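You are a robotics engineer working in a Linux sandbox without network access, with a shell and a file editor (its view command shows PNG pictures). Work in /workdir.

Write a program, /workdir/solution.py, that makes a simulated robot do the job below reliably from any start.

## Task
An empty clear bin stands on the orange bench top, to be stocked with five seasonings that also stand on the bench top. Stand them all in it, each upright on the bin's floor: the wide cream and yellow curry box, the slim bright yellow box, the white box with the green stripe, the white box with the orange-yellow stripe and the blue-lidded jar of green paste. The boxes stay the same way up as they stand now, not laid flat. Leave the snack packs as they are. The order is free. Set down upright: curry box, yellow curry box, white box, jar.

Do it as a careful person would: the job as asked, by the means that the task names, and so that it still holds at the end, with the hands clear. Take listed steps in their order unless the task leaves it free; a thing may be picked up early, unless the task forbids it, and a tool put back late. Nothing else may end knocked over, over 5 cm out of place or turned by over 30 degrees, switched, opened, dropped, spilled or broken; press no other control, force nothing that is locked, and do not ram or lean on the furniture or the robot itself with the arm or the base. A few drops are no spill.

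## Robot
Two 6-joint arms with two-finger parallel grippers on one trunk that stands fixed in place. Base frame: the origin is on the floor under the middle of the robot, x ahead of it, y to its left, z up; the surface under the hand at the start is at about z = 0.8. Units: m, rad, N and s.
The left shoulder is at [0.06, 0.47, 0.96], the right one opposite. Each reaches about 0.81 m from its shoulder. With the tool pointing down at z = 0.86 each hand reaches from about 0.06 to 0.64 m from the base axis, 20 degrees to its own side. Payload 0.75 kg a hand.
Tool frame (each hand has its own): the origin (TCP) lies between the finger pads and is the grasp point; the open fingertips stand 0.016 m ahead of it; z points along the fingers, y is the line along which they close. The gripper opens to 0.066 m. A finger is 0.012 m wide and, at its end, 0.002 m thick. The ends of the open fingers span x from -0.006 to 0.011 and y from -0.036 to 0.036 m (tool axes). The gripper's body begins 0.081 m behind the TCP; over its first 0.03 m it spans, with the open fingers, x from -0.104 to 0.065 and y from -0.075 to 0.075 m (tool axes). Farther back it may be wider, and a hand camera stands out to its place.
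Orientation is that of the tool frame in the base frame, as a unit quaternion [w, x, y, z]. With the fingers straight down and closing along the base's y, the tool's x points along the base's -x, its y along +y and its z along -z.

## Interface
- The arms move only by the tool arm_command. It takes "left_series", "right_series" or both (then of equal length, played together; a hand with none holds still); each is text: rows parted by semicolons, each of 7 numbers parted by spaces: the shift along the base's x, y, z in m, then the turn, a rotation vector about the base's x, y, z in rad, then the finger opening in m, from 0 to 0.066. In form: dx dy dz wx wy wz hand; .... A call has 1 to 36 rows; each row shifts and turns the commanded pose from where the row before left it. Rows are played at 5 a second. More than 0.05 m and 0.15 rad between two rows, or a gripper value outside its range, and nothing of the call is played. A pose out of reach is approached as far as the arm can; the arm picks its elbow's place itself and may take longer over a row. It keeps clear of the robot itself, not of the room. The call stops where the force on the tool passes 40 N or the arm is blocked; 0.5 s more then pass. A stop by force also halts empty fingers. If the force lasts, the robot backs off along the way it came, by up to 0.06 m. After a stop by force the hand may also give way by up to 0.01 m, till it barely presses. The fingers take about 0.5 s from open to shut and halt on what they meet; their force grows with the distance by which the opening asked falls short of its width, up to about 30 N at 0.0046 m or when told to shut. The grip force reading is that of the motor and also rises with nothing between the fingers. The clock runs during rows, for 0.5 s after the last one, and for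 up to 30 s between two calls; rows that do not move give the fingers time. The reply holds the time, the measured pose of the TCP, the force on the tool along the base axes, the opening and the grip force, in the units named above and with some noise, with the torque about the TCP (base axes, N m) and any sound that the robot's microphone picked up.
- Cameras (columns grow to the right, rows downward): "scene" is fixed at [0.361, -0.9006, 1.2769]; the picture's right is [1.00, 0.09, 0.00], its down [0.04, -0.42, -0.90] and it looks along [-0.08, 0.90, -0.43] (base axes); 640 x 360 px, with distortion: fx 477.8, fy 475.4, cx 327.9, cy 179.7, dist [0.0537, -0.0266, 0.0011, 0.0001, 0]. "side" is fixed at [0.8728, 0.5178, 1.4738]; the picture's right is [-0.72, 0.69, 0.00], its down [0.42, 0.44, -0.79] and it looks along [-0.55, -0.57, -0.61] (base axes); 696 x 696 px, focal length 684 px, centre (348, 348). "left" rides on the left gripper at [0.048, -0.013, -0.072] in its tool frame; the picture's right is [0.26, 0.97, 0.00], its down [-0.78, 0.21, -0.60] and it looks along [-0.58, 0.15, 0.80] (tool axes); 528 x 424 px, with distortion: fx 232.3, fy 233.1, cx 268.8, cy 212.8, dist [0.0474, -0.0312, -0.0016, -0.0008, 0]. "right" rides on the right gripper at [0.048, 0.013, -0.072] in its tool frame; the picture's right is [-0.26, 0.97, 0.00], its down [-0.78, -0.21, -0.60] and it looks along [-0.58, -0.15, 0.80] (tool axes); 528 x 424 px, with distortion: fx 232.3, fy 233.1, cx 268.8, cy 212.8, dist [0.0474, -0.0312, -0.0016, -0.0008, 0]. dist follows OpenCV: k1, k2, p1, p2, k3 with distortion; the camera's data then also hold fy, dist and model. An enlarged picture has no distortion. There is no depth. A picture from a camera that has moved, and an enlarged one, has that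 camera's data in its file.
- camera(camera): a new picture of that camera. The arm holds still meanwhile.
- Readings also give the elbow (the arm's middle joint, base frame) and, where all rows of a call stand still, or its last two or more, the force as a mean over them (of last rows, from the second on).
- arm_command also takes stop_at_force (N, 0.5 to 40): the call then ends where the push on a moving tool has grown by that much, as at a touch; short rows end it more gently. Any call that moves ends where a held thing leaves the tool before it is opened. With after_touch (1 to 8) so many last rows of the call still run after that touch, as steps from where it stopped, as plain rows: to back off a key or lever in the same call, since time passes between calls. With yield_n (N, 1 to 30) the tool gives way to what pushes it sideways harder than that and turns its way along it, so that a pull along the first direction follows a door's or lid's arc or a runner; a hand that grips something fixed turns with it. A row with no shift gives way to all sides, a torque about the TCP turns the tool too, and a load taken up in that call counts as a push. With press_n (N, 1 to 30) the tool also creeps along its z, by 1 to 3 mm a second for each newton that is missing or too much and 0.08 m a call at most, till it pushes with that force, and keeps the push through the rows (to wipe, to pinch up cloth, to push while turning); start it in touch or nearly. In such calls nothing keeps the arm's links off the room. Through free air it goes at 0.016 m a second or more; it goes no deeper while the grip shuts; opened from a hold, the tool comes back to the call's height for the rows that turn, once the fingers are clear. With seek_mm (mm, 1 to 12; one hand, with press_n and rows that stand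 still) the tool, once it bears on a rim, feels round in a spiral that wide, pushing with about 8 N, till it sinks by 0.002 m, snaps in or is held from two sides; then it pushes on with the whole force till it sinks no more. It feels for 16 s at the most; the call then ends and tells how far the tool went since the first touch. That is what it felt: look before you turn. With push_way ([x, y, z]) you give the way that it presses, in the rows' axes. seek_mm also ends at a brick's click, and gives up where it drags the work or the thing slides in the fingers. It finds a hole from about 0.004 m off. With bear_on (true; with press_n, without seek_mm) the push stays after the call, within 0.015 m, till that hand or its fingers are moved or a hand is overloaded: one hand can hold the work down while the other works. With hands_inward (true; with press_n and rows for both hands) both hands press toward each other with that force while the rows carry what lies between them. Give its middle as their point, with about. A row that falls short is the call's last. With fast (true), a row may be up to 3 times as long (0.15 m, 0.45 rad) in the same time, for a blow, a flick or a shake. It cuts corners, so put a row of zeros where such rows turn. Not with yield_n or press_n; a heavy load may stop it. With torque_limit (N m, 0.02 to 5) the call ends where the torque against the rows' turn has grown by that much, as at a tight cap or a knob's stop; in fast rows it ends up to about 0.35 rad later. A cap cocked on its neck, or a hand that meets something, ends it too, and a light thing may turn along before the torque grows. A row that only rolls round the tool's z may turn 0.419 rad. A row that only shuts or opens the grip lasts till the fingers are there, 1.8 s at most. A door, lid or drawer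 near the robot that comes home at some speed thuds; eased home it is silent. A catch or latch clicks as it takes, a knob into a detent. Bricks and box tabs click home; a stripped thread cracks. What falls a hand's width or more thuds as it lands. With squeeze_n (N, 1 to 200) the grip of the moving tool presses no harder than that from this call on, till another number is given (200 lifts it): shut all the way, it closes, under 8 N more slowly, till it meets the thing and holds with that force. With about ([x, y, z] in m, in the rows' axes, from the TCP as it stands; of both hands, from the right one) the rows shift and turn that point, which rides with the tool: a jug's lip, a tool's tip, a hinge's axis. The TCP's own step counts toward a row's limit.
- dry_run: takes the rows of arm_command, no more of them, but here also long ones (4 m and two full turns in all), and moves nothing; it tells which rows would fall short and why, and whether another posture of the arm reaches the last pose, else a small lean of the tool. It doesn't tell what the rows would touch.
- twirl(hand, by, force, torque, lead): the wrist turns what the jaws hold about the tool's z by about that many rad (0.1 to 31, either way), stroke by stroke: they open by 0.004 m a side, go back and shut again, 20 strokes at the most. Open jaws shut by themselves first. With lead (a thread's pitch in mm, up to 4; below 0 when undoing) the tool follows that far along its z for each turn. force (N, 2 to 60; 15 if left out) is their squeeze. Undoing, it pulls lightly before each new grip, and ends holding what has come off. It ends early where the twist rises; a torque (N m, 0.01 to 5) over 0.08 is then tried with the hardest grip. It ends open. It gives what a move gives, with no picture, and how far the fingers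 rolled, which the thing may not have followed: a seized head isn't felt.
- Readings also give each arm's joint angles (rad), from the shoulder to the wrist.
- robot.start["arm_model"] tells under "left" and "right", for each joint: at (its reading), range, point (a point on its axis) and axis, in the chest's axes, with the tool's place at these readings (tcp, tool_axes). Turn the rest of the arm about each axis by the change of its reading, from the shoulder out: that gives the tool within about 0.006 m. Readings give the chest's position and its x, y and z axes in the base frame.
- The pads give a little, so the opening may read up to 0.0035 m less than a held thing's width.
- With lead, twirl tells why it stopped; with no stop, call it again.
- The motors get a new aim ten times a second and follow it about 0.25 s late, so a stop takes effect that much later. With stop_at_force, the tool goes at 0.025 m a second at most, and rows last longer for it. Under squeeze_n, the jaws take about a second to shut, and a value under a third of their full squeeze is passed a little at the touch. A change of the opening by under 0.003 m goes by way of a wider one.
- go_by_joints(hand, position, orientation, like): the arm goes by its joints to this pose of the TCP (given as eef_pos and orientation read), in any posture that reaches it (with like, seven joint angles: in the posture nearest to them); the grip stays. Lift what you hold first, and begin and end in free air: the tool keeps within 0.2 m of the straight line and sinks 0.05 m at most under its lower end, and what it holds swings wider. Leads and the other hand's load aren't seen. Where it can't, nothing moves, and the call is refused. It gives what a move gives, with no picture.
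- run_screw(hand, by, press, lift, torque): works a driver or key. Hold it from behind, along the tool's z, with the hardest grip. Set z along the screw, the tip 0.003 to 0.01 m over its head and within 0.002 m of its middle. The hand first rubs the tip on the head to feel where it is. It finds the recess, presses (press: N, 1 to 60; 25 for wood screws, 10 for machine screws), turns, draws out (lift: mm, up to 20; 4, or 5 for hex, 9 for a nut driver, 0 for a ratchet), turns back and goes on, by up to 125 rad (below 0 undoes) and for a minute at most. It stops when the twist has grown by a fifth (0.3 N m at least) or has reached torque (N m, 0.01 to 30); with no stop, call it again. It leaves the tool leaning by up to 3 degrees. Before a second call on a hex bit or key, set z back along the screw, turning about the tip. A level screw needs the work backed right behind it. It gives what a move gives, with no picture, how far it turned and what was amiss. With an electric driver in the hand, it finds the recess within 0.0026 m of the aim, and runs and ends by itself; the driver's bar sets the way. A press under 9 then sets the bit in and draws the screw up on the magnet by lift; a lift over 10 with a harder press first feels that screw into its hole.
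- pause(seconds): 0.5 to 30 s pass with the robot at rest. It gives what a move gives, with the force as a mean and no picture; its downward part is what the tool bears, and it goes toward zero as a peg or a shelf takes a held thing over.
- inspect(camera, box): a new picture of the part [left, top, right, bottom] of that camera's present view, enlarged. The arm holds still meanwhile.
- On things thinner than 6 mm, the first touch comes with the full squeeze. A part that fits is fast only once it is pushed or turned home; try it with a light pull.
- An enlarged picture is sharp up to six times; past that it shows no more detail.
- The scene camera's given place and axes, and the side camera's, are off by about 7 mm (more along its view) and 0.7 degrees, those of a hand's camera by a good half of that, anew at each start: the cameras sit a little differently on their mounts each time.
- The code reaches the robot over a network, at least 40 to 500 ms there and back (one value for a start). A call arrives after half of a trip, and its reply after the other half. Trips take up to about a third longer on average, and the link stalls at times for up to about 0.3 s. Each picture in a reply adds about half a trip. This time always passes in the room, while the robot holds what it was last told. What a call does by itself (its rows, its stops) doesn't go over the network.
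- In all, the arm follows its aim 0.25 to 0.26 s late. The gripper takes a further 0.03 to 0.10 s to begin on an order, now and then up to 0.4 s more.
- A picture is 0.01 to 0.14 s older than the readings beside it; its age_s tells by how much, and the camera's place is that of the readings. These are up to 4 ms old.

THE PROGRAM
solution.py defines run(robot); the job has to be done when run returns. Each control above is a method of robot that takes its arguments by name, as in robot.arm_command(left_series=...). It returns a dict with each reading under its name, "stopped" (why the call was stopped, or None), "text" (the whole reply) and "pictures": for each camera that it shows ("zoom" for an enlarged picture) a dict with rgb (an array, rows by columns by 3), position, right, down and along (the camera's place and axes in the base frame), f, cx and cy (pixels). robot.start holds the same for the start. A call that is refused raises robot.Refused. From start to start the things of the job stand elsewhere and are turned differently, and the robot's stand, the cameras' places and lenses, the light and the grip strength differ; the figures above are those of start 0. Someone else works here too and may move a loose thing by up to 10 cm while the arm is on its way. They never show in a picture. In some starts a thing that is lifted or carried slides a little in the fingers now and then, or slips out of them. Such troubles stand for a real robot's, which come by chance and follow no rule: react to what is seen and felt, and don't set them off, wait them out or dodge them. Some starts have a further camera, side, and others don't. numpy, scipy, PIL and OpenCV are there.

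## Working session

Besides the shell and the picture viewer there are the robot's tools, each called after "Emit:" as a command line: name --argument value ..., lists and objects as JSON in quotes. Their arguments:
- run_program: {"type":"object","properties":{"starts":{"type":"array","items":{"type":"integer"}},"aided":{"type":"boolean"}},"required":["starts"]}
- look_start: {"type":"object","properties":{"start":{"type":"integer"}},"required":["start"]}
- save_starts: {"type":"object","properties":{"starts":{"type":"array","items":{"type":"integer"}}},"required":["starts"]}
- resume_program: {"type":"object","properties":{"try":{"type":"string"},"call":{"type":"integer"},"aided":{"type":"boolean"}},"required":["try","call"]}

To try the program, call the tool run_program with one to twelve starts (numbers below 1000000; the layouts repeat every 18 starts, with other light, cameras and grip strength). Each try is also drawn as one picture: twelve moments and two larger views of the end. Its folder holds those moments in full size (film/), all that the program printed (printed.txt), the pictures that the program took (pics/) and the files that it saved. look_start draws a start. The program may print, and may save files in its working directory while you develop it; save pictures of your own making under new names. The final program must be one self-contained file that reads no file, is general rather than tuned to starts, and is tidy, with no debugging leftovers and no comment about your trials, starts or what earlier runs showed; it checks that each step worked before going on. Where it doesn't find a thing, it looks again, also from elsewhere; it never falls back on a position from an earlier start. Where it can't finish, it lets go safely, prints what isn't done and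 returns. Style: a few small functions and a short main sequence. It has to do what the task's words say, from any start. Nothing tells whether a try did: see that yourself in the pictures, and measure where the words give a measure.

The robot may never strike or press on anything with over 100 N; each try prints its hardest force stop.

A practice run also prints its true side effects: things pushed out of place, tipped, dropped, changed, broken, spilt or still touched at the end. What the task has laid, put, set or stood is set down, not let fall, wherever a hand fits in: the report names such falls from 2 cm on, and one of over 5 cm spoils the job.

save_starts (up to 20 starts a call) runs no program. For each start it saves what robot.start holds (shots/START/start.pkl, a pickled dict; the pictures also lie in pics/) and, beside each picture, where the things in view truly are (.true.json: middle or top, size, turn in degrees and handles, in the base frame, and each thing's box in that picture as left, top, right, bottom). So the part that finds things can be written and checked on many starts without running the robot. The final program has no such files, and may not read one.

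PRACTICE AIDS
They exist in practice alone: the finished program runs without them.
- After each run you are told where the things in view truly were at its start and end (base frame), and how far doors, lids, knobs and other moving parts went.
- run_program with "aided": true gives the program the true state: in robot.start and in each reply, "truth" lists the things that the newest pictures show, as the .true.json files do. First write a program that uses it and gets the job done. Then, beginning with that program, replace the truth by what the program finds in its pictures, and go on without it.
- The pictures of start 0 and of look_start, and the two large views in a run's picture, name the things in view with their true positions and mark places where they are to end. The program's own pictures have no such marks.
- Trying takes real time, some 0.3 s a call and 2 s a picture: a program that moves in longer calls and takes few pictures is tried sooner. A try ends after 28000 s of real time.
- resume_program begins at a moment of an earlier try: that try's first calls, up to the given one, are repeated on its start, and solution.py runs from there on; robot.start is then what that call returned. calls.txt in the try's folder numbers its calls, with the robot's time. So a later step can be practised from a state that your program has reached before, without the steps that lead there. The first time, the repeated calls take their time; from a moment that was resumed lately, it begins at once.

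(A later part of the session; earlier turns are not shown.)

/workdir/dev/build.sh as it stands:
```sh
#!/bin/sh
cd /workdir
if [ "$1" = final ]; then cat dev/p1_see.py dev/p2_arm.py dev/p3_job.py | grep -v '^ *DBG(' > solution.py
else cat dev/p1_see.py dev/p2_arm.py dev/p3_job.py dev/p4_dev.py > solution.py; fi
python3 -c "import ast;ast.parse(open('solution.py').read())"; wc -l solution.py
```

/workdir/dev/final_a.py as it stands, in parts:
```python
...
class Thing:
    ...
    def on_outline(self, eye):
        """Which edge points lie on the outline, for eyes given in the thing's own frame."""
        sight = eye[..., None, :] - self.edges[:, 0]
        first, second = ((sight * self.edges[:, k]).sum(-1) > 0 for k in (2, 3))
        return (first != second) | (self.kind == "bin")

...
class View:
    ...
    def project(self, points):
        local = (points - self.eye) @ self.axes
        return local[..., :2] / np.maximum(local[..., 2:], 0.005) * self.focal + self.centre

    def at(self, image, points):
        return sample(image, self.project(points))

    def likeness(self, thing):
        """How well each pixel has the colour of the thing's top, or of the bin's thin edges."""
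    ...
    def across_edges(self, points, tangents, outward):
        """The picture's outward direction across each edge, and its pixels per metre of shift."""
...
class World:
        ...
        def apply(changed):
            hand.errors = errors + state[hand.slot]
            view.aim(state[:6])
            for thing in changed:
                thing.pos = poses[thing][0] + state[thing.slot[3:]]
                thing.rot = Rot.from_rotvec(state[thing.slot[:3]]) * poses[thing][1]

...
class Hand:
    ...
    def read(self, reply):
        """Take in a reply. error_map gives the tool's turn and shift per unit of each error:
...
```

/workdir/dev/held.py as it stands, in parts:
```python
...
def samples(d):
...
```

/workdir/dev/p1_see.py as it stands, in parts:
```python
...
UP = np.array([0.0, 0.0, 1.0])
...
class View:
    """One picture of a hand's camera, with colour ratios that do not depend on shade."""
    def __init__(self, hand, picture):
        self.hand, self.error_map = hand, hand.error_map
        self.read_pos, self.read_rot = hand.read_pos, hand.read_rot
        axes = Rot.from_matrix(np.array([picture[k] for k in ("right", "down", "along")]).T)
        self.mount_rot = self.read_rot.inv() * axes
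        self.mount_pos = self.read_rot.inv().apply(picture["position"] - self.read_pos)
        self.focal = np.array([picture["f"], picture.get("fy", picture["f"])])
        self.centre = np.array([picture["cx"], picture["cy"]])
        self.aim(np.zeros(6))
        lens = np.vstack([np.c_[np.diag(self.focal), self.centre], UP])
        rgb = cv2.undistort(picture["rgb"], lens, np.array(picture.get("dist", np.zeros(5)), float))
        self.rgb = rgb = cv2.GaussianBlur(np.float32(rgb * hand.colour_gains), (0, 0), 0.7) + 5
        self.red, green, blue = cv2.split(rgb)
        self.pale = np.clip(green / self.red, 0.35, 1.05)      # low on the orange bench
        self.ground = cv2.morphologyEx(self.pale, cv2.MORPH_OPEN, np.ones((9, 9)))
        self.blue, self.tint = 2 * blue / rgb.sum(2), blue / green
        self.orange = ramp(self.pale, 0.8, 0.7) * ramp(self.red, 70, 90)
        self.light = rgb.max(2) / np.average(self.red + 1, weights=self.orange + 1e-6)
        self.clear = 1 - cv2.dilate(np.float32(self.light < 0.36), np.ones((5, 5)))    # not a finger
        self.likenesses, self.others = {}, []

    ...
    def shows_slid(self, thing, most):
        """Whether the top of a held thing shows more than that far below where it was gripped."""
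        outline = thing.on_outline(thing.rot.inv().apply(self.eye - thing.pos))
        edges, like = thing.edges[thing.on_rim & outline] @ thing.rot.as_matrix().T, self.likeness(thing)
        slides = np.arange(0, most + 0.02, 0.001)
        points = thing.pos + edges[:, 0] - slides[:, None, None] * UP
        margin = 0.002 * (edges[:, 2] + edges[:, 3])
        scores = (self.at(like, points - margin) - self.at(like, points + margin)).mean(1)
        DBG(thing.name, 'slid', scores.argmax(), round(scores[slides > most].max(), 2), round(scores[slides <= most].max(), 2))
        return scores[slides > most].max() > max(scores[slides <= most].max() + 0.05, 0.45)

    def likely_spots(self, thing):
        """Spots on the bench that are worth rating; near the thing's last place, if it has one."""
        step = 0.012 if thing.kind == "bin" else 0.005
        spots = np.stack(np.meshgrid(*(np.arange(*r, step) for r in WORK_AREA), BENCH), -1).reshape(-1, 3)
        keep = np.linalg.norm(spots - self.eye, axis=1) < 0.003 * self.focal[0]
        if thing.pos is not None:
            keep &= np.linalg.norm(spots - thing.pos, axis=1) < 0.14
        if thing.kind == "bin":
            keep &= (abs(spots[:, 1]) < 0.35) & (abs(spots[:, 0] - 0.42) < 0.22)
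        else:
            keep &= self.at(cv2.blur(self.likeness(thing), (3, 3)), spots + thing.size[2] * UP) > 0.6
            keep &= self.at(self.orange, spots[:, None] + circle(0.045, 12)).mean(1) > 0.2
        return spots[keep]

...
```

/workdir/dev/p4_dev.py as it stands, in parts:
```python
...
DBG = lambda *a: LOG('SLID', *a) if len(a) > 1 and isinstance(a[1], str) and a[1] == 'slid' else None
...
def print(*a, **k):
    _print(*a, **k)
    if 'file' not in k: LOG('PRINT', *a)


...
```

```bash
cd /workdir; cat dev/held2.py | head -40; for s in 70720 58686 614491 25203 925652; do echo "# $s"; grep -E -B1 "SLID slim|fingertips" runs/023_start$s/log.txt | grep -E "^held|SLID" | paste - - | cut -c1-110; done; cat runs/022_start58686/pics/191_left.json | tr -d ' \n' | cut -c1-600
```

```text
from held import *
import itertools
def scan(v,t,margin,side,s):
    outline=t.on_outline(t.rot.inv().apply(v.eye-t.pos))
    e=t.edges[t.on_rim&outline]@t.rot.as_matrix().T;like=v.likeness(t);m=margin*(e[:,2]+e[:,3]);best=[]
    for dy in side:
        P=t.pos+e[:,0]-s[:,None,None]*S.UP+v.tool_rot.apply([0,dy,0])
        best.append((v.at(like,P-m)-v.at(like,P+m)).mean(1))
    return np.max(best,0)
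if __name__=='__main__':
  L=[(d,n,t.name[:2],__import__('copy').copy(t),v,z,pic) for d in sys.argv[1:] for n,t,v,z,pic in samples(d)]
  s=np.arange(-30,31)*.001
  for margin,side in itertools.product((.001,.0015,.0025),([0],[-.002,0,.002])):
    E={}
    for d,n,k,t,v,z,pic in L:
        sc=scan(v,t,margin,side,s);w=np.maximum(sc,0)**6+1e-12;E.setdefault(k,[]).append((s@w/w.sum()*1e3-z,sc.max()))
    print(margin,len(side),*['%s %s sc%.2f|'%(k,np.percentile(np.array(e)[:,0],[0,10,50,90,100]).round().astype(int),np.array(e)[:,1].min()) for k,e in E.items()])
# 70720
SLID second white box slid 41 0.74 0.23	held #197 sl(1,0,0,0) [30.1 26.   0. ]
SLID slim yellow box slid 30 0.16 0.13	held #199 sl(1,0,0,-1) [30.1 26.   0. ]
SLID slim yellow box slid 29 0.42 0.35	held #201 sl(2,0,0,0 T3) [30.1 26.   0. ]
SLID slim yellow box slid 36 0.44 0.38	held #203 sl(2,0,0,0 T8) [30.1 26.   0. ]
SLID slim yellow box slid 8 0.23 0.64	SLID jar slid 16 0.91 0.17
# 58686
held #161 sl(1,0,0,0 T3) [30.3 26.   0. ]	SLID slim yellow box slid 0 0.1 0.32
held #163 sl(0,1,0,0) [30.3 26.   0. ]	SLID slim yellow box slid 0 0.22 0.27
held #165 sl(1,0,0,0) [30.3 26.   0. ]	SLID slim yellow box slid 6 0.33 0.44
held #167 sl(1,0,0,0) [30.3 26.   0. ]	SLID slim yellow box slid 6 0.41 0.48
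# 614491
held #161 sl(6,-2,-2,0 T3) [30.3 38.   0. ]	SLID slim yellow box slid 36 0.24 0.26
held #163 sl(5,-3,-3,0) [30.3 38.   0. ]	SLID slim yellow box slid 38 0.25 0.33
held #165 sl(5,-2,-1,-1) [30.3 38.   0. ]	SLID slim yellow box slid 39 0.44 0.46
held #167 sl(6,-3,-1,0 T5) [30.3 38.   0. ]	SLID slim yellow box slid 33 0.22 0.53
# 25203
held #165 sl(2,4,0,0 T3) [40. 14.  0.]	SLID slim yellow box slid 1 0.22 0.98
held #167 sl(3,4,-1,0) [40. 14.  0.]	SLID slim yellow box slid 0 0.22 0.98
held #169 sl(3,3,-2,0) [40. 14.  0.]	SLID slim yellow box slid 0 0.21 1.0
held #171 sl(4,3,-2,0) [40. 14.  0.]	SLID slim yellow box slid 0 0.21 0.99
# 925652
held #156 sl(8,1,-1,1 T2) [20.6 26.   0. ]	SLID slim yellow box slid 11 0.15 0.53
held #158 sl(8,1,-1,1) [20.6 26.   0. ]	SLID slim yellow box slid 12 0.13 0.66
held #160 sl(9,1,0,1) [20.6 26.   0. ]	SLID slim yellow box slid 11 0.1 0.66
held #162 sl(9,1,-1,0 T3) [20.6 26.   0. ]	SLID slim yellow box slid 12 0.18 0.7
{"position":[0.4931,0.2794,1.0504],"right":[0.9885,-0.0832,-0.1263],"down":[0.0966,-0.2951,0.9506],"along":[-0.1164,-0.9519,-0.2837],"f":232.3,"cx":268.8,"cy":212.8,"fy":233.1,"dist":[0.0474,-0.0312,-0.0016,-0.0008,0],"model":"radial","age_s":0.035}
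```

```bash
cd /workdir; cat dev/held.py | head -30
```

```text
import os;os.environ['OMP_NUM_THREADS']=os.environ['OPENBLAS_NUM_THREADS']='1'
import sys;sys.path[:0]=['/workdir','/workdir/dev']
import pickle,re,types,numpy as np,cv2,solution as S
from mont import *
def samples(d):
    st,C=pickle.load(open(f'runs/{d}/log.pkl','rb'));txt=open(f'runs/{d}/log.txt').read()
    W=S.World(types.SimpleNamespace(start=st));H={h.name:h for h in W.hands};S.SPY[0]=types.SimpleNamespace(calls=[])
    for h,m in zip(W.hands,re.findall(r'shift (.*)',txt)):
        if m!='None': h.camera_shift=np.array(m.strip('[]').split(),float)/1e3
    for m in re.finditer(r'held #(\d+) (..)\((-?\d+),(-?\d+),(-?\d+).*\[(.*)\]',txt):
        n=int(m[1]);cam=C[n-1][1]['camera'];h=H[cam];r=[c[2] for c in C[:n] if c[0]=='arm_command'][-1]
        g=np.array(m[6].split(),float);t=[t for t in W.goods if t.name[:2]==m[2]][0]
        h.held,h.grip=t,S.Grip(np.radians(g[0]),g[1]/1e3,g[2]/1e3,np.pi/2 if m[2]=='sl' and r[cam+'_finger_gap']>.037 else 0);h.read(r)
        pic=C[n-1][2]['pictures'][cam];yield n,t,S.View(h,pic),int(m[5]),pic
if __name__=='__main__':
  for d in sys.argv[1:]:
    out=[]
    for n,t,v,z,pic in samples(d):
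        s=np.arange(-30,31)*.001;sc=v.rate(t,t.pos-s[:,None]*S.UP,t.rot)
        out.append('%s%d/%d(%.2f)'%(t.name[:2],round(s@sc**6/(sc**6).sum()*1e3),z,sc.max()))
    print(d,*out)
```

```bash
cd /workdir; cat > dev/held4.py <<'E'
from held import *
import copy,glob
def scores(v,t,most,mode):
    outline=t.on_outline(t.rot.inv().apply(v.eye-t.pos))
    e=t.edges[t.on_rim&outline]@t.rot.as_matrix().T;like=v.likeness(t)
    s=np.arange(0,most+.02,.001);P=t.pos+e[:,0]-s[:,None,None]*S.UP;m=.002*(e[:,2]+e[:,3])
    d=v.at(like,P-m)-v.at(like,P+m)
    if mode=='old': sc=d.mean(1)
    if mode=='area':
        a,b=v.project(P+.001*e[:,1])-v.project(P),v.project(P-.001*S.UP)-v.project(P)
        w=abs(a[...,0]*b[...,1]-a[...,1]*b[...,0]);sc=(d*w).sum(1)/w.sum(1)
    if mode=='gain':
        w=abs(v.across_edges(P[0],e[:,1],m)[1][:,2]);sc=d@w/w.sum()
    if mode=='gain2':
        w=v.across_edges(P[0],e[:,1],m)[1][:,2]**2;sc=d@w/w.sum()
    if mode=='up':
        sc=(v.at(like,P-m)-np.maximum(v.at(like,P+m),v.at(like,P-.002*e[:,2]+.012*S.UP))).mean(1)
    if mode=='face':
        sc=(v.at(like,P-m)-v.at(like,P+m)).mean(1)*v.at(like,t.pos+t.rot.apply(t.top)-s[:,None,None]*S.UP).mean(1)
    return sc[s>most].max(),sc[s<=most].max()
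L=[]
for d in sorted(glob.glob('runs/019*')+glob.glob('runs/023*')):
    for n,t,v,z,pic in samples(d[5:]): L.append((d[5:],n,copy.copy(t),v,z,v.hand.grip))
print(len(L))
for mode in ('old','area','gain','gain2','up'):
    neg,pos=[],[]
    for d,n,t,v,z,g in L:
        b,w=scores(v,t,g.depth+.002,mode)
        if z>g.depth*1e3+4: pos.append((round(float(b),2),round(float(w),2),t.name[:2]))
        elif z<g.depth*1e3-4: neg.append((round(float(b),2),round(float(w),2),t.name[:2]))
    print(mode,len(neg),len(pos))
    print('  neg worst',sorted([x for x in neg if x[0]>x[1]-.15],reverse=True)[:7])
    print('  pos low  ',sorted(pos)[:4],' margin',sorted(pos,key=lambda x:x[0]-x[1])[:3])
E
python3 dev/held4.py
```

```text
241
old 195 45
  neg worst [(0.47, 0.42, 'sl'), (0.42, 0.31, 'sl'), (0.39, 0.19, 'sl'), (0.38, 0.2, 'sl'), (0.37, 0.37, 'ja'), (0.36, 0.5, 'cu'), (0.34, 0.44, 'ja')]
  pos low   [(0.56, 0.29, 'fi'), (0.56, 0.31, 'fi'), (0.7, 0.25, 'se'), (0.7, 0.26, 'se')]  margin [(0.83, 0.71, 'se'), (0.93, 0.78, 'ja'), (0.85, 0.7, 'se')]
area 195 45
  neg worst [(0.37, 0.2, 'sl'), (0.37, 0.18, 'sl'), (0.31, 0.28, 'sl'), (0.31, 0.26, 'sl'), (0.3, 0.28, 'sl'), (0.28, 0.35, 'ja'), (0.27, 0.08, 'sl')]
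  pos low   [(0.63, 0.03, 'fi'), (0.64, 0.03, 'fi'), (0.65, 0.11, 'sl'), (0.66, 0.11, 'sl')]  margin [(0.97, 0.83, 'cu'), (0.98, 0.84, 'cu'), (0.99, 0.82, 'cu')]
gain 195 45
  neg worst [(0.43, 0.38, 'sl'), (0.38, 0.2, 'sl'), (0.38, 0.19, 'sl'), (0.32, 0.44, 'ja'), (0.32, 0.34, 'ja'), (0.31, 0.4, 'cu'), (0.31, 0.24, 'sl')]
  pos low   [(0.71, 0.05, 'fi'), (0.71, 0.06, 'fi'), (0.72, 0.19, 'se'), (0.73, 0.03, 'se')]  margin [(0.85, 0.7, 'se'), (0.98, 0.81, 'cu'), (0.85, 0.68, 'se')]
gain2 195 45
  neg worst [(0.46, 0.29, 'cu'), (0.44, 0.22, 'cu'), (0.43, 0.2, 'cu'), (0.4, 0.35, 'sl'), (0.4, 0.35, 'se'), (0.38, 0.18, 'sl'), (0.37, 0.42, 'fi')]
  pos low   [(0.61, 0.27, 'se'), (0.61, 0.36, 'se'), (0.67, 0.04, 'fi'), (0.68, 0.04, 'fi')]  margin [(0.85, 0.76, 'se'), (0.85, 0.75, 'se'), (0.98, 0.83, 'cu')]
up 195 45
  neg worst [(0.32, 0.16, 'sl'), (0.29, 0.25, 'sl'), (0.29, 0.15, 'sl'), (0.26, 0.23, 'sl'), (0.21, 0.09, 'sl'), (0.2, 0.04, 'sl'), (0.19, 0.24, 'sl')]
  pos low   [(0.33, 0.04, 'se'), (0.34, 0.08, 'se'), (0.46, 0.3, 'se'), (0.47, 0.29, 'se')]  margin [(0.68, 0.61, 'ja'), (0.56, 0.47, 'se'), (0.89, 0.79, 'cu')]
```

```bash
cd /workdir; python3 - <<'E'
p='dev/p1_see.py'; s=open(p).read()
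old=s[s.index("        margin = 0.002 * (edges[:, 2] + edges[:, 3])\n"):s.index("    def likely_spots")]
new='''        margin = 0.002 * (edges[:, 2] + edges[:, 3])
        telling = abs(self.across_edges(points[0], edges[:, 1], margin)[1] @ UP)
        scores = np.average(self.at(like, points - margin) - self.at(like, points + margin), 1, telling)
        DBG(thing.name, 'slid', scores.argmax(), round(scores[slides > most].max(), 2), round(scores[slides <= most].max(), 2))
        return scores[slides > most].max() > max(scores[slides <= most].max() + 0.05, 0.58)

'''
s=s.replace(old,new); open(p,'w').write(s)
E
dev/build.sh; cat > dev/held5.py <<'E'
from held import *
import glob,copy
from PIL import Image
S.DBG=lambda *a:print(a[2:],end=' ')
for run,old,ns in (('023_start70720','021_start70720',(224,227,229)),('023_start58686','022_start58686',(187,189,191)),('023_start614491','022_start614491',(195,197,199,201))):
    for n,t,v,z,pic in samples(run):
        if t.name[:2]=='sl':
            for k in ns:
                p=dict(pic,rgb=np.array(Image.open(f'runs/{old}/pics/{k}_left.png').convert('RGB')))
                print(S.View(v.hand,p).shows_slid(t,v.hand.grip.depth+.002),end='; ')
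            print();break
S.DBG=lambda *a:None
tp=fp=fn=tn=0
for d in sorted(glob.glob('runs/019*')+glob.glob('runs/023*')):
    for n,t,v,z,pic in samples(d[5:]):
        a=v.shows_slid(t,v.hand.grip.depth+.002);dp=v.hand.grip.depth*1e3
        if z>dp+4: tp+=a;fn+=not a
        elif z<dp-4: fp+=a;tn+=not a
print('hit',tp,'missed',fn,'false',fp,'quiet',tn)
E
python3 dev/held5.py | sed 's/np.float64//g; s/np.int64//g; s/np.float32//g'
```

```text
1166 solution.py
((37), (0.14), (0.1)) False; ((7), (0.22), (0.24)) False; ((8), (0.17), (0.26)) False; 
((40), (0.18), (0.13)) False; ((35), (0.28), (0.17)) False; ((35), (0.37), (0.28)) False; 
((30), (0.15), (0.2)) False; ((33), (0.06), (0.1)) False; ((46), (0.2), (0.12)) False; ((59), (0.2), (0.15)) False; 
hit 45 missed 0 false 0 quiet 195
```

```bash
cd /workdir/dev; python3 mock.py 7 2>&1 | tail -2; cd ..; dev/build.sh final; grep -n -E "DBG|LOG|SHALLOW|truth|open\(|pickle" solution.py; awk 'length>110' solution.py | wc -l; diff dev/final_a.py solution.py; cp solution.py dev/final_b.py
```

```text
All five stand in the bin.
7 cpu 116 robot 294 calls 212 pics 48 in bin 5 [] {'cu': (15, 76), 'wa': (14, 205), 'fi': (15, 179), 'gi': (15, 100), 'ch': (10, 255), 'em': (15, 125)}
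1066 solution.py
0
248,249c248,250
<         scores = (self.at(like, points - margin) - self.at(like, points + margin)).mean(1)
<         return scores[slides > most].max() > max(scores[slides <= most].max() + 0.05, 0.45)
---
>         telling = abs(self.across_edges(points[0], edges[:, 1], margin)[1] @ UP)
>         scores = np.average(self.at(like, points - margin) - self.at(like, points + margin), 1, telling)
>         return scores[slides > most].max() > max(scores[slides <= most].max() + 0.05, 0.58)
```

Emit:
run_program --starts '[7204,18185,90006,143107,216008,324009,450010,540011,630013,720015,810016,900017]'

```text
start 7204: the program ran to its end; ended at 366 s after 235 calls; force stops 0; side effects: none; picture: runs/024_start7204/film.png
truly, at the start (base frame, m): curry box middle [0.336, 0.168, 0.836], turned 137.0 degrees; empty bin top [0.394, -0.043, 0.804], turned 83.0 degrees; wasabi box middle [0.49, 0.172, 0.857], turned -30.0 degrees; five-spice box middle [0.253, -0.367, 0.835], turned 91.0 degrees; ginger powder box middle [0.419, -0.401, 0.835], turned 120.0 degrees; chive paste jar middle [0.374, 0.417, 0.861], turned -109.0 degrees; empty bin middle [0.394, -0.043, 0.85], turned 83.0 degrees; cocoa biscuit pack middle [0.699, -0.122, 0.81], turned 34.0 degrees; left bench drawer middle [0.42, 0.28, 0.645], slid to 0.0 (shut 0.0, open 0.38)
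truly, at the end (base frame, m): curry box middle [0.349, -0.002, 0.84], turned 172.0 degrees; empty bin top [0.394, -0.043, 0.804], turned 83.0 degrees; wasabi box middle [0.356, 0.048, 0.861], turned -7.0 degrees; five-spice box middle [0.335, -0.085, 0.839], turned 82.0 degrees; ginger powder box middle [0.448, -0.084, 0.839], turned 172.0 degrees; chive paste jar middle [0.464, 0.011, 0.865], turned 166.0 degrees
truly, parts that move: left bench drawer slides from 0 (shut) to 380 (open) mm: 0 at the start, 0 to 0 on the way, 0 at the end; right bench drawer slides from 0 (shut) to 380 (open) mm: 0 at the start, 0 to 0 on the way, 0 at the end; scan key slides from 0 (shut) to 2 (open) mm: -0 at the start, -0 to -0 on the way, -0 at the end
All five stand in the bin.

start 18185: the program ran to its end; ended at 374 s after 249 calls; force stops 0; side effects: none; picture: runs/024_start18185/film.png
truly, at the start (base frame, m): curry box middle [0.262, 0.154, 0.836], turned 134.0 degrees; empty bin top [0.423, -0.072, 0.804], turned 87.0 degrees; wasabi box middle [0.523, 0.126, 0.857], turned -51.0 degrees; five-spice box middle [0.34, -0.419, 0.835], turned -140.0 degrees; ginger powder box middle [0.569, -0.36, 0.835], turned -104.0 degrees; chive paste jar middle [0.534, 0.317, 0.861], turned -131.0 degrees; empty bin middle [0.423, -0.072, 0.85], turned 87.0 degrees; cocoa biscuit pack middle [0.699, -0.172, 0.81], turned 34.0 degrees
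truly, at the end (base frame, m): curry box middle [0.363, -0.034, 0.84], turned 87.0 degrees; empty bin top [0.423, -0.072, 0.804], turned 87.0 degrees; wasabi box middle [0.412, -0.026, 0.861], turned -4.0 degrees; five-spice box middle [0.444, -0.105, 0.839], turned 177.0 degrees; ginger powder box middle [0.474, -0.027, 0.839], turned -94.0 degrees; chive paste jar middle [0.344, -0.14, 0.865], turned 106.0 degrees
truly, parts that move: left bench drawer slides from 0 (shut) to 380 (open) mm: 0 at the start, 0 to 0 on the way, 0 at the end; scan key slides from 0 (shut) to 2 (open) mm: -0 at the start, -0 to -0 on the way, -0 at the end
All five stand in the bin.

start 90006: the program ran to its end; ended at 398 s after 248 calls; force stops 0; side effects: none; picture: runs/024_start90006/film.png
truly, at the start (base frame, m): curry box middle [0.379, 0.174, 0.836], turned -62.0 degrees; empty bin top [0.439, -0.108, 0.804], turned -1.0 degrees; wasabi box middle [0.48, 0.2, 0.857], turned -104.0 degrees; five-spice box middle [0.284, -0.391, 0.835], turned 14.0 degrees; ginger powder box middle [0.414, -0.346, 0.835], turned -58.0 degrees; chive paste jar middle [0.389, 0.38, 0.861], turned 105.0 degrees; empty bin middle [0.439, -0.108, 0.85], turned -1.0 degrees; cocoa biscuit pack middle [0.704, 0.14, 0.81], turned -124.0 degrees; left bench drawer middle [0.42, 0.28, 0.645], slid to 0.0 (shut 0.0, open 0.38)
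truly, at the end (base frame, m): curry box middle [0.391, -0.048, 0.84], turned -91.0 degrees; empty bin top [0.439, -0.108, 0.804], turned -1.0 degrees; wasabi box middle [0.454, -0.009, 0.861], turned -91.0 degrees; five-spice box middle [0.485, -0.153, 0.839], turned -1.0 degrees; ginger powder box middle [0.474, -0.069, 0.839], turned -2.0 degrees; chive paste jar middle [0.375, -0.157, 0.865], turned -6.0 degrees
truly, parts that move: left bench drawer slides from 0 (shut) to 380 (open) mm: 0 at the start, 0 to 0 on the way, 0 at the end; right bench drawer slides from 0 (shut) to 380 (open) mm: 0 at the start, 0 to 0 on the way, 0 at the end; scan key slides from 0 (shut) to 2 (open) mm: -0 at the start, -0 to -0 on the way, -0 at the end
Step given up: the jar is not where it was
All five stand in the bin.

start 143107: the program ran to its end; ended at 435 s after 246 calls; force stops 0; side effects: none; picture: runs/024_start143107/film.png
truly, at the start (base frame, m): curry box middle [0.334, 0.299, 0.836], turned 88.0 degrees; empty bin top [0.344, -0.007, 0.804], turned 95.0 degrees; wasabi box middle [0.522, 0.24, 0.857], turned 66.0 degrees; five-spice box middle [0.268, -0.359, 0.835], turned -71.0 degrees; ginger powder box middle [0.415, -0.389, 0.835], turned -158.0 degrees; chive paste jar middle [0.485, 0.322, 0.861], turned 153.0 degrees; empty bin middle [0.344, -0.007, 0.85], turned 95.0 degrees; cocoa biscuit pack middle [0.704, 0.19, 0.81], turned -124.0 degrees
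truly, at the end (base frame, m): curry box middle [0.381, 0.03, 0.84], turned -175.0 degrees; empty bin top [0.344, -0.007, 0.804], turned 95.0 degrees; wasabi box middle [0.314, -0.085, 0.861], turned -85.0 degrees; five-spice box middle [0.397, -0.054, 0.839], turned -85.0 degrees; ginger powder box middle [0.282, -0.023, 0.839], turned -175.0 degrees; chive paste jar middle [0.267, 0.047, 0.865], turned 52.0 degrees
truly, parts that move: left bench drawer slides from 0 (shut) to 380 (open) mm: 0 at the start, 0 to 0 on the way, 0 at the end; right bench drawer slides from 0 (shut) to 380 (open) mm: 0 at the start, 0 to 0 on the way, 0 at the end; scan key slides from 0 (shut) to 2 (open) mm: -0 at the start, -0 to -0 on the way, -0 at the end
All five stand in the bin.

start 216008: the program ran to its end; ended at 363 s after 242 calls; force stops 0; side effects: none; picture: runs/024_start216008/film.png
truly, at the start (base frame, m): curry box middle [0.485, 0.125, 0.836], turned -70.0 degrees; empty bin top [0.386, -0.112, 0.804], turned 4.0 degrees; wasabi box middle [0.588, 0.172, 0.857], turned -91.0 degrees; five-spice box middle [0.366, -0.477, 0.835], turned -145.0 degrees; ginger powder box middle [0.538, -0.329, 0.835], turned 31.0 degrees; chive paste jar middle [0.444, 0.322, 0.861], turned 107.0 degrees; empty bin middle [0.386, -0.112, 0.85], turned 4.0 degrees; right bench drawer middle [0.469, -0.45, 0.645], slid to 0.0 (shut 0.0, open 0.38); cocoa biscuit pack middle [0.749, -0.172, 0.81], turned 34.0 degrees
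truly, at the end (base frame, m): curry box middle [0.332, -0.052, 0.84], turned -86.0 degrees; empty bin top [0.386, -0.112, 0.804], turned 4.0 degrees; wasabi box middle [0.415, -0.036, 0.861], turned -176.0 degrees; five-spice box middle [0.42, -0.079, 0.839], turned -176.0 degrees; ginger powder box middle [0.428, -0.171, 0.839], turned 95.0 degrees; chive paste jar middle [0.337, -0.167, 0.865], turned -12.0 degrees
truly, parts that move: right bench drawer slides from 0 (shut) to 380 (open) mm: 0 at the start, 0 to 0 on the way, 0 at the end; left bench drawer slides from 0 (shut) to 380 (open) mm: 0 at the start, 0 to 0 on the way, 0 at the end; scan key slides from 0 (shut) to 2 (open) mm: -0 at the start, -0 to -0 on the way, -0 at the end
All five stand in the bin.

start 324009: the program ran to its end; ended at 335 s after 221 calls; force stops 0; side effects: none; picture: runs/024_start324009/film.png
truly, at the start (base frame, m): curry box middle [0.327, 0.33, 0.836], turned -134.0 degrees; empty bin top [0.404, 0.001, 0.804], turned -96.0 degrees; wasabi box middle [0.507, 0.188, 0.857], turned -124.0 degrees; five-spice box middle [0.306, -0.387, 0.835], turned 55.0 degrees; ginger powder box middle [0.503, -0.358, 0.835], turned -165.0 degrees; chive paste jar middle [0.524, 0.32, 0.861], turned -87.0 degrees; empty bin middle [0.404, 0.001, 0.85], turned -96.0 degrees; left bench drawer middle [0.47, 0.28, 0.645], slid to 0.0 (shut 0.0, open 0.38)
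truly, at the end (base frame, m): curry box middle [0.368, 0.047, 0.84], turned 173.0 degrees; empty bin top [0.404, 0.001, 0.804], turned -96.0 degrees; wasabi box middle [0.315, -0.015, 0.861], turned 174.0 degrees; five-spice box middle [0.364, -0.044, 0.839], turned 83.0 degrees; ginger powder box middle [0.45, -0.053, 0.839], turned -96.0 degrees; chive paste jar middle [0.486, 0.054, 0.865], turned -78.0 degrees
truly, parts that move: left bench drawer slides from 0 (shut) to 380 (open) mm: 0 at the start, 0 to 0 on the way, 0 at the end; right bench drawer slides from 0 (shut) to 380 (open) mm: 0 at the start, 0 to 0 on the way, 0 at the end; scan key slides from 0 (shut) to 2 (open) mm: -0 at the start, -0 to -0 on the way, -0 at the end
All five stand in the bin.

start 450010: the program ran to its end; ended at 396 s after 225 calls; force stops 0; side effects: none; picture: runs/024_start450010/film.png
truly, at the start (base frame, m): curry box middle [0.262, 0.233, 0.836], turned 122.0 degrees; empty bin top [0.365, -0.042, 0.804], turned 176.0 degrees; wasabi box middle [0.363, 0.263, 0.857], turned -138.0 degrees; five-spice box middle [0.282, -0.345, 0.835], turned -139.0 degrees; ginger powder box middle [0.372, -0.29, 0.835], turned 88.0 degrees; chive paste jar middle [0.516, 0.248, 0.861], turned 128.0 degrees; empty bin middle [0.365, -0.042, 0.85], turned 176.0 degrees; cocoa biscuit pack middle [0.699, -0.122, 0.81], turned 34.0 degrees; cocoa biscuit pack middle [0.704, 0.14, 0.81], turned -124.0 degrees
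truly, at the end (base frame, m): curry box middle [0.336, 0.001, 0.84], turned 85.0 degrees; empty bin top [0.365, -0.042, 0.804], turned 176.0 degrees; wasabi box middle [0.411, 0.044, 0.861], turned 85.0 degrees; five-spice box middle [0.382, -0.108, 0.839], turned -95.0 degrees; ginger powder box middle [0.413, -0.021, 0.839], turned 177.0 degrees; chive paste jar middle [0.309, -0.107, 0.865], turned 0.0 degrees
truly, parts that move: left bench drawer slides from 0 (shut) to 380 (open) mm: 0 at the start, 0 to 0 on the way, 0 at the end; right bench drawer slides from 0 (shut) to 380 (open) mm: 0 at the start, 0 to 0 on the way, 0 at the end
All five stand in the bin.

start 540011: the program ran to its end; ended at 345 s after 216 calls; force stops 0; side effects: none; picture: runs/024_start540011/film.png
truly, at the start (base frame, m): curry box middle [0.335, 0.203, 0.836], turned -29.0 degrees; empty bin top [0.455, -0.047, 0.804], turned 78.0 degrees; wasabi box middle [0.45, 0.297, 0.857], turned 164.0 degrees; five-spice box middle [0.349, -0.253, 0.835], turned -175.0 degrees; ginger powder box middle [0.358, -0.395, 0.835], turned 73.0 degrees; chive paste jar middle [0.539, 0.263, 0.861], turned -154.0 degrees; empty bin middle [0.455, -0.047, 0.85], turned 78.0 degrees; cocoa biscuit pack middle [0.704, 0.14, 0.81], turned -124.0 degrees; cocoa biscuit pack middle [0.699, -0.122, 0.81], turned 34.0 degrees
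truly, at the end (base frame, m): curry box middle [0.416, -0.001, 0.84], turned -13.0 degrees; empty bin top [0.455, -0.047, 0.804], turned 78.0 degrees; wasabi box middle [0.401, 0.052, 0.861], turned 78.0 degrees; five-spice box middle [0.482, -0.099, 0.839], turned -102.0 degrees; ginger powder box middle [0.397, -0.084, 0.839], turned 78.0 degrees; chive paste jar middle [0.527, 0.0, 0.865], turned -150.0 degrees
truly, parts that move: left bench drawer slides from 0 (shut) to 380 (open) mm: 0 at the start, 0 to 0 on the way, 0 at the end; right bench drawer slides from 0 (shut) to 380 (open) mm: 0 at the start, 0 to 0 on the way, 0 at the end
All five stand in the bin.

start 630013: the program ran to its end; ended at 460 s after 260 calls; force stops 0; side effects: none; picture: runs/024_start630013/film.png
truly, at the start (base frame, m): curry box middle [0.318, 0.178, 0.836], turned 27.0 degrees; empty bin top [0.345, -0.014, 0.804], turned 89.0 degrees; wasabi box middle [0.565, 0.216, 0.857], turned 6.0 degrees; five-spice box middle [0.273, -0.342, 0.835], turned 58.0 degrees; ginger powder box middle [0.45, -0.218, 0.835], turned 52.0 degrees; chive paste jar middle [0.491, 0.36, 0.861], turned 37.0 degrees; empty bin middle [0.345, -0.014, 0.85], turned 89.0 degrees; cocoa biscuit pack middle [0.699, -0.072, 0.81], turned 34.0 degrees; cocoa biscuit pack middle [0.704, 0.19, 0.81], turned -124.0 degrees
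truly, at the end (base frame, m): curry box middle [0.399, 0.024, 0.84], turned 179.0 degrees; empty bin top [0.345, -0.014, 0.804], turned 89.0 degrees; wasabi box middle [0.304, -0.084, 0.861], turned -91.0 degrees; five-spice box middle [0.393, -0.063, 0.839], turned 88.0 degrees; ginger powder box middle [0.294, -0.022, 0.839], turned -2.0 degrees; chive paste jar middle [0.27, 0.05, 0.865], turned -99.0 degrees
truly, parts that move: left bench drawer slides from 0 (shut) to 380 (open) mm: 0 at the start, 0 to 0 on the way, 0 at the end; right bench drawer slides from 0 (shut) to 380 (open) mm: 0 at the start, 0 to 0 on the way, 0 at the end; scan key slides from 0 (shut) to 2 (open) mm: -0 at the start, -0 to -0 on the way, -0 at the end
All five stand in the bin.

start 720015: the program ran to its end; ended at 425 s after 234 calls; force stops 0; side effects: none; picture: runs/024_start720015/film.png
truly, at the start (base frame, m): curry box middle [0.266, 0.302, 0.836], turned -89.0 degrees; empty bin top [0.403, -0.055, 0.804], turned 9.0 degrees; wasabi box middle [0.419, 0.246, 0.857], turned 93.0 degrees; five-spice box middle [0.321, -0.289, 0.835], turned 156.0 degrees; ginger powder box middle [0.346, -0.409, 0.835], turned -163.0 degrees; chive paste jar middle [0.427, 0.407, 0.861], turned 130.0 degrees; empty bin middle [0.403, -0.055, 0.85], turned 9.0 degrees; cocoa biscuit pack middle [0.704, 0.14, 0.81], turned -124.0 degrees; butter biscuit pack middle [0.65, 0.44, 0.81], turned -65.0 degrees; cocoa biscuit pack middle [0.699, -0.122, 0.81], turned 34.0 degrees; tomato rusk bag middle [0.57, 0.54, 0.823], turned -102.0 degrees
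truly, at the end (base frame, m): curry box middle [0.364, -0.025, 0.84], turned -81.0 degrees; empty bin top [0.403, -0.055, 0.804], turned 9.0 degrees; wasabi box middle [0.313, -0.007, 0.861], turned -81.0 degrees; five-spice box middle [0.448, -0.106, 0.839], turned 99.0 degrees; ginger powder box middle [0.443, -0.02, 0.839], turned -171.0 degrees; chive paste jar middle [0.424, 0.037, 0.865], turned 95.0 degrees
truly, parts that move: left bench drawer slides from 0 (shut) to 380 (open) mm: 0 at the start, 0 to 0 on the way, 0 at the end; right bench drawer slides from 0 (shut) to 380 (open) mm: 0 at the start, 0 to 0 on the way, 0 at the end; scan key slides from 0 (shut) to 2 (open) mm: -0 at the start, -0 to -0 on the way, -0 at the end
All five stand in the bin.

start 810016: the program ran to its end; ended at 351 s after 229 calls; force stops 0; side effects: none; picture: runs/024_start810016/film.png
truly, at the start (base frame, m): curry box middle [0.315, 0.296, 0.836], turned 18.0 degrees; empty bin top [0.496, -0.079, 0.804], turned 68.0 degrees; wasabi box middle [0.539, 0.274, 0.857], turned -106.0 degrees; five-spice box middle [0.358, -0.298, 0.835], turned -177.0 degrees; ginger powder box middle [0.624, -0.306, 0.835], turned -21.0 degrees; chive paste jar middle [0.602, 0.373, 0.861], turned 50.0 degrees; empty bin middle [0.496, -0.079, 0.85], turned 68.0 degrees; left bench drawer middle [0.47, 0.33, 0.645], slid to 0.0 (shut 0.0, open 0.38); right bench drawer middle [0.47, -0.35, 0.645], slid to 0.0 (shut 0.0, open 0.38)
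truly, at the end (base frame, m): curry box middle [0.46, -0.01, 0.84], turned -23.0 degrees; empty bin top [0.496, -0.079, 0.804], turned 68.0 degrees; wasabi box middle [0.401, -0.053, 0.861], turned 158.0 degrees; five-spice box middle [0.461, -0.102, 0.839], turned -112.0 degrees; ginger powder box middle [0.539, -0.133, 0.839], turned -22.0 degrees; chive paste jar middle [0.398, -0.118, 0.865], turned -44.0 degrees
truly, parts that move: left bench drawer slides from 0 (shut) to 380 (open) mm: 0 at the start, 0 to 0 on the way, 0 at the end; right bench drawer slides from 0 (shut) to 380 (open) mm: 0 at the start, 0 to 0 on the way, 0 at the end; scan key slides from 0 (shut) to 2 (open) mm: -0 at the start, -0 to -0 on the way, -0 at the end
All five stand in the bin.

start 900017: the program ran to its end; ended at 393 s after 229 calls; force stops 0; side effects: none; picture: runs/024_start900017/film.png
truly, at the start (base frame, m): curry box middle [0.293, 0.272, 0.836], turned 25.0 degrees; empty bin top [0.362, -0.071, 0.804], turned -99.0 degrees; wasabi box middle [0.462, 0.188, 0.857], turned 174.0 degrees; five-spice box middle [0.275, -0.307, 0.835], turned -34.0 degrees; ginger powder box middle [0.367, -0.319, 0.835], turned -80.0 degrees; chive paste jar middle [0.38, 0.177, 0.861], turned 128.0 degrees; empty bin middle [0.362, -0.071, 0.85], turned -99.0 degrees
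truly, at the end (base frame, m): curry box middle [0.321, -0.101, 0.84], turned -99.0 degrees; empty bin top [0.362, -0.071, 0.804], turned -99.0 degrees; wasabi box middle [0.347, 0.001, 0.861], turned 81.0 degrees; five-spice box middle [0.419, -0.028, 0.839], turned 81.0 degrees; ginger powder box middle [0.404, -0.111, 0.839], turned 172.0 degrees; chive paste jar middle [0.285, 0.001, 0.865], turned 150.0 degrees
truly, parts that move: left bench drawer slides from 0 (shut) to 380 (open) mm: 0 at the start, 0 to 0 on the way, 0 at the end; right bench drawer slides from 0 (shut) to 380 (open) mm: 0 at the start, 0 to 0 on the way, 0 at the end
All five stand in the bin.
```

Emit:
run_program --starts '[180000,198001,234002,252003,270012,288014]'

```text
start 180000: the program ran to its end; ended at 400 s after 242 calls; force stops 0; side effects: none; picture: runs/025_start180000/film.png
truly, at the start (base frame, m): curry box middle [0.409, 0.122, 0.836], turned 121.0 degrees; empty bin top [0.367, -0.094, 0.804], turned 92.0 degrees; wasabi box middle [0.447, 0.24, 0.857], turned -39.0 degrees; five-spice box middle [0.305, -0.383, 0.835], turned -89.0 degrees; ginger powder box middle [0.541, -0.369, 0.835], turned 74.0 degrees; chive paste jar middle [0.488, 0.35, 0.861], turned -174.0 degrees; empty bin middle [0.367, -0.094, 0.85], turned 92.0 degrees; cocoa biscuit pack middle [0.699, -0.172, 0.81], turned 34.0 degrees; cocoa biscuit pack middle [0.704, 0.09, 0.81], turned -124.0 degrees
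truly, at the end (base frame, m): curry box middle [0.304, -0.06, 0.84], turned 92.0 degrees; empty bin top [0.367, -0.094, 0.804], turned 92.0 degrees; wasabi box middle [0.32, -0.156, 0.861], turned -179.0 degrees; five-spice box middle [0.426, -0.125, 0.839], turned -179.0 degrees; ginger powder box middle [0.429, -0.044, 0.839], turned 92.0 degrees; chive paste jar middle [0.361, -0.04, 0.865], turned -162.0 degrees
truly, parts that move: left bench drawer slides from 0 (shut) to 380 (open) mm: 0 at the start, 0 to 0 on the way, 0 at the end
All five stand in the bin.

start 198001: the program ran to its end; ended at 389 s after 246 calls; force stops 0; side effects: none; picture: runs/025_start198001/film.png
truly, at the start (base frame, m): curry box middle [0.417, 0.144, 0.836], turned -15.0 degrees; empty bin top [0.359, -0.038, 0.804], turned 91.0 degrees; wasabi box middle [0.533, 0.28, 0.857], turned 149.0 degrees; five-spice box middle [0.349, -0.414, 0.835], turned -164.0 degrees; ginger powder box middle [0.379, -0.322, 0.835], turned 138.0 degrees; chive paste jar middle [0.436, 0.293, 0.861], turned -160.0 degrees; empty bin middle [0.359, -0.038, 0.85], turned 91.0 degrees; left bench drawer middle [0.42, 0.28, 0.645], slid to 0.0 (shut 0.0, open 0.38); cocoa biscuit pack middle [0.704, 0.14, 0.81], turned -124.0 degrees; cocoa biscuit pack middle [0.699, -0.122, 0.81], turned 34.0 degrees
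truly, at the end (base frame, m): curry box middle [0.409, -0.004, 0.84], turned 1.0 degrees; empty bin top [0.359, -0.038, 0.804], turned 91.0 degrees; wasabi box middle [0.311, -0.111, 0.861], turned -179.0 degrees; five-spice box middle [0.398, -0.085, 0.839], turned -89.0 degrees; ginger powder box middle [0.295, -0.049, 0.839], turned -179.0 degrees; chive paste jar middle [0.283, 0.02, 0.865], turned 97.0 degrees
truly, parts that move: left bench drawer slides from 0 (shut) to 380 (open) mm: 0 at the start, 0 to 0 on the way, 0 at the end; right bench drawer slides from 0 (shut) to 380 (open) mm: 0 at the start, 0 to 0 on the way, 0 at the end; scan key slides from 0 (shut) to 2 (open) mm: -0 at the start, -0 to -0 on the way, -0 at the end
All five stand in the bin.

start 234002: the program ran to its end; ended at 366 s after 225 calls; force stops 0; side effects: none; picture: runs/025_start234002/film.png
truly, at the start (base frame, m): curry box middle [0.332, 0.323, 0.836], turned -83.0 degrees; empty bin top [0.356, -0.04, 0.804], turned -2.0 degrees; wasabi box middle [0.543, 0.152, 0.857], turned 61.0 degrees; five-spice box middle [0.363, -0.295, 0.835], turned 93.0 degrees; ginger powder box middle [0.492, -0.27, 0.835], turned -26.0 degrees; chive paste jar middle [0.459, 0.325, 0.861], turned -69.0 degrees; empty bin middle [0.356, -0.04, 0.85], turned -2.0 degrees; cocoa biscuit pack middle [0.699, -0.122, 0.81], turned 34.0 degrees; cocoa biscuit pack middle [0.704, 0.14, 0.81], turned -124.0 degrees
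truly, at the end (base frame, m): curry box middle [0.393, -0.008, 0.84], turned -2.0 degrees; empty bin top [0.356, -0.04, 0.804], turned -2.0 degrees; wasabi box middle [0.395, 0.048, 0.861], turned -2.0 degrees; five-spice box middle [0.302, -0.087, 0.839], turned -2.0 degrees; ginger powder box middle [0.39, -0.102, 0.839], turned 88.0 degrees; chive paste jar middle [0.313, 0.047, 0.865], turned 4.0 degrees
truly, parts that move: left bench drawer slides from 0 (shut) to 380 (open) mm: 0 at the start, 0 to 0 on the way, 0 at the end
All five stand in the bin.

start 252003: the program ran to its end; ended at 335 s after 221 calls; force stops 0; side effects: none; picture: runs/025_start252003/film.png
truly, at the start (base frame, m): curry box middle [0.316, 0.071, 0.836], turned -4.0 degrees; empty bin top [0.359, -0.183, 0.804], turned -6.0 degrees; wasabi box middle [0.578, 0.126, 0.857], turned -100.0 degrees; five-spice box middle [0.318, -0.429, 0.835], turned -118.0 degrees; ginger powder box middle [0.553, -0.325, 0.835], turned 65.0 degrees; chive paste jar middle [0.383, 0.218, 0.861], turned -38.0 degrees; empty bin middle [0.359, -0.183, 0.85], turned -6.0 degrees
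truly, at the end (base frame, m): curry box middle [0.386, -0.147, 0.84], turned -6.0 degrees; empty bin top [0.359, -0.183, 0.804], turned -6.0 degrees; wasabi box middle [0.379, -0.097, 0.861], turned 174.0 degrees; five-spice box middle [0.39, -0.237, 0.839], turned -96.0 degrees; ginger powder box middle [0.306, -0.226, 0.839], turned -6.0 degrees; chive paste jar middle [0.311, -0.091, 0.865], turned -88.0 degrees
truly, parts that move: left bench drawer slides from 0 (shut) to 380 (open) mm: 0 at the start, 0 to 0 on the way, 0 at the end; right bench drawer slides from 0 (shut) to 380 (open) mm: 0 at the start, 0 to 0 on the way, 0 at the end
All five stand in the bin.

start 270012: the program ran to its end; ended at 329 s after 223 calls; force stops 0; side effects: none; picture: runs/025_start270012/film.png
truly, at the start (base frame, m): curry box middle [0.403, 0.268, 0.836], turned 174.0 degrees; empty bin top [0.435, -0.031, 0.804], turned 1.0 degrees; wasabi box middle [0.539, 0.198, 0.857], turned 47.0 degrees; five-spice box middle [0.369, -0.357, 0.835], turned -115.0 degrees; ginger powder box middle [0.56, -0.321, 0.835], turned -100.0 degrees; chive paste jar middle [0.353, 0.396, 0.861], turned -70.0 degrees; empty bin middle [0.435, -0.031, 0.85], turned 1.0 degrees; left bench drawer middle [0.47, 0.33, 0.645], slid to 0.0 (shut 0.0, open 0.38); right bench drawer middle [0.47, -0.35, 0.645], slid to 0.0 (shut 0.0, open 0.38)
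truly, at the end (base frame, m): curry box middle [0.409, 0.006, 0.84], turned -179.0 degrees; empty bin top [0.435, -0.031, 0.804], turned 1.0 degrees; wasabi box middle [0.399, 0.055, 0.861], turned 1.0 degrees; five-spice box middle [0.401, -0.08, 0.839], turned -89.0 degrees; ginger powder box middle [0.481, -0.075, 0.839], turned -178.0 degrees; chive paste jar middle [0.492, 0.056, 0.865], turned -83.0 degrees
truly, parts that move: left bench drawer slides from 0 (shut) to 380 (open) mm: 0 at the start, 0 to 0 on the way, 0 at the end; right bench drawer slides from 0 (shut) to 380 (open) mm: 0 at the start, 0 to 0 on the way, 0 at the end
All five stand in the bin.

start 288014: the program ran to its end; ended at 465 s after 237 calls; force stops 0; side effects: none; picture: runs/025_start288014/film.png
truly, at the start (base frame, m): curry box middle [0.281, 0.194, 0.836], turned 171.0 degrees; empty bin top [0.44, 0.002, 0.804], turned -90.0 degrees; wasabi box middle [0.482, 0.179, 0.857], turned -115.0 degrees; five-spice box middle [0.392, -0.206, 0.835], turned -65.0 degrees; ginger powder box middle [0.563, -0.187, 0.835], turned -58.0 degrees; chive paste jar middle [0.351, 0.457, 0.861], turned 84.0 degrees; empty bin middle [0.44, 0.002, 0.85], turned -90.0 degrees; cocoa biscuit pack middle [0.699, -0.072, 0.81], turned 34.0 degrees
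truly, at the end (base frame, m): curry box middle [0.48, 0.037, 0.84], turned -180.0 degrees; empty bin top [0.44, 0.002, 0.804], turned -90.0 degrees; wasabi box middle [0.393, -0.071, 0.861], turned -90.0 degrees; five-spice box middle [0.469, -0.048, 0.839], turned -90.0 degrees; ginger powder box middle [0.379, -0.007, 0.839], turned -180.0 degrees; chive paste jar middle [0.365, 0.064, 0.865], turned 69.0 degrees
truly, parts that move: left bench drawer slides from 0 (shut) to 380 (open) mm: 0 at the start, 0 to 0 on the way, 0 at the end; right bench drawer slides from 0 (shut) to 380 (open) mm: 0 at the start, 0 to 0 on the way, 0 at the end
Step given up: the jar is not where it was
All five stand in the bin.
```

```bash
cd /workdir; cmp solution.py dev/final_b.py && cmp solution.py runs/025_start288014/solution.py && echo same; python3 - <<'E'
import glob
from PIL import Image, ImageDraw
ds=sorted(glob.glob('runs/024_*')+glob.glob('runs/025_*'))
W,H=320,190
m=Image.new('RGB',(W*4,H*5))
for i,d in enumerate(ds):
    im=Image.open(sorted(glob.glob(d+'/film/*.png'))[-1]).convert('RGB'); w,h=im.size
    im=im.crop((w*0.2,h*0.2,w*0.85,h*0.89)).resize((W,H),Image.LANCZOS)
    ImageDraw.Draw(im).text((4,4),d[14:],fill='yellow'); m.paste(im,(i%4*W,i//4*H))
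m.save('dev/ends24.png'); print(len(ds))
E
for d in runs/024_start90006 runs/025_start288014; do python3 - $d <<'E'
import sys,glob
from PIL import Image, ImageDraw
d=sys.argv[1]; fs=sorted(glob.glob(d+'/film/*.png'))
fs=[fs[i] for i in (0,7,8,9,10)]
m=Image.new('RGB',(5*300,200))
for i,f in enumerate(fs):
    im=Image.open(f).convert('RGB'); w,h=im.size
    im=im.crop((w*.1,h*.05,w*.9,h*.95)).resize((300,200),Image.LANCZOS); ImageDraw.Draw(im).text((4,4),d[14:]+' '+f.split('/')[-1],fill='yellow'); m.paste(im,(i*300,0))
m.save('dev/jar_'+d[14:]+'.png')
E
done; python3 -c "
from PIL import Image
a,b=[Image.open('/workdir/dev/jar_%s.png'%s) for s in (90006,288014)]
m=Image.new('RGB',(1500,400));m.paste(a,(0,0));m.paste(b,(0,200));m.save('/workdir/dev/jars.png')"
```

```text
same
18
```

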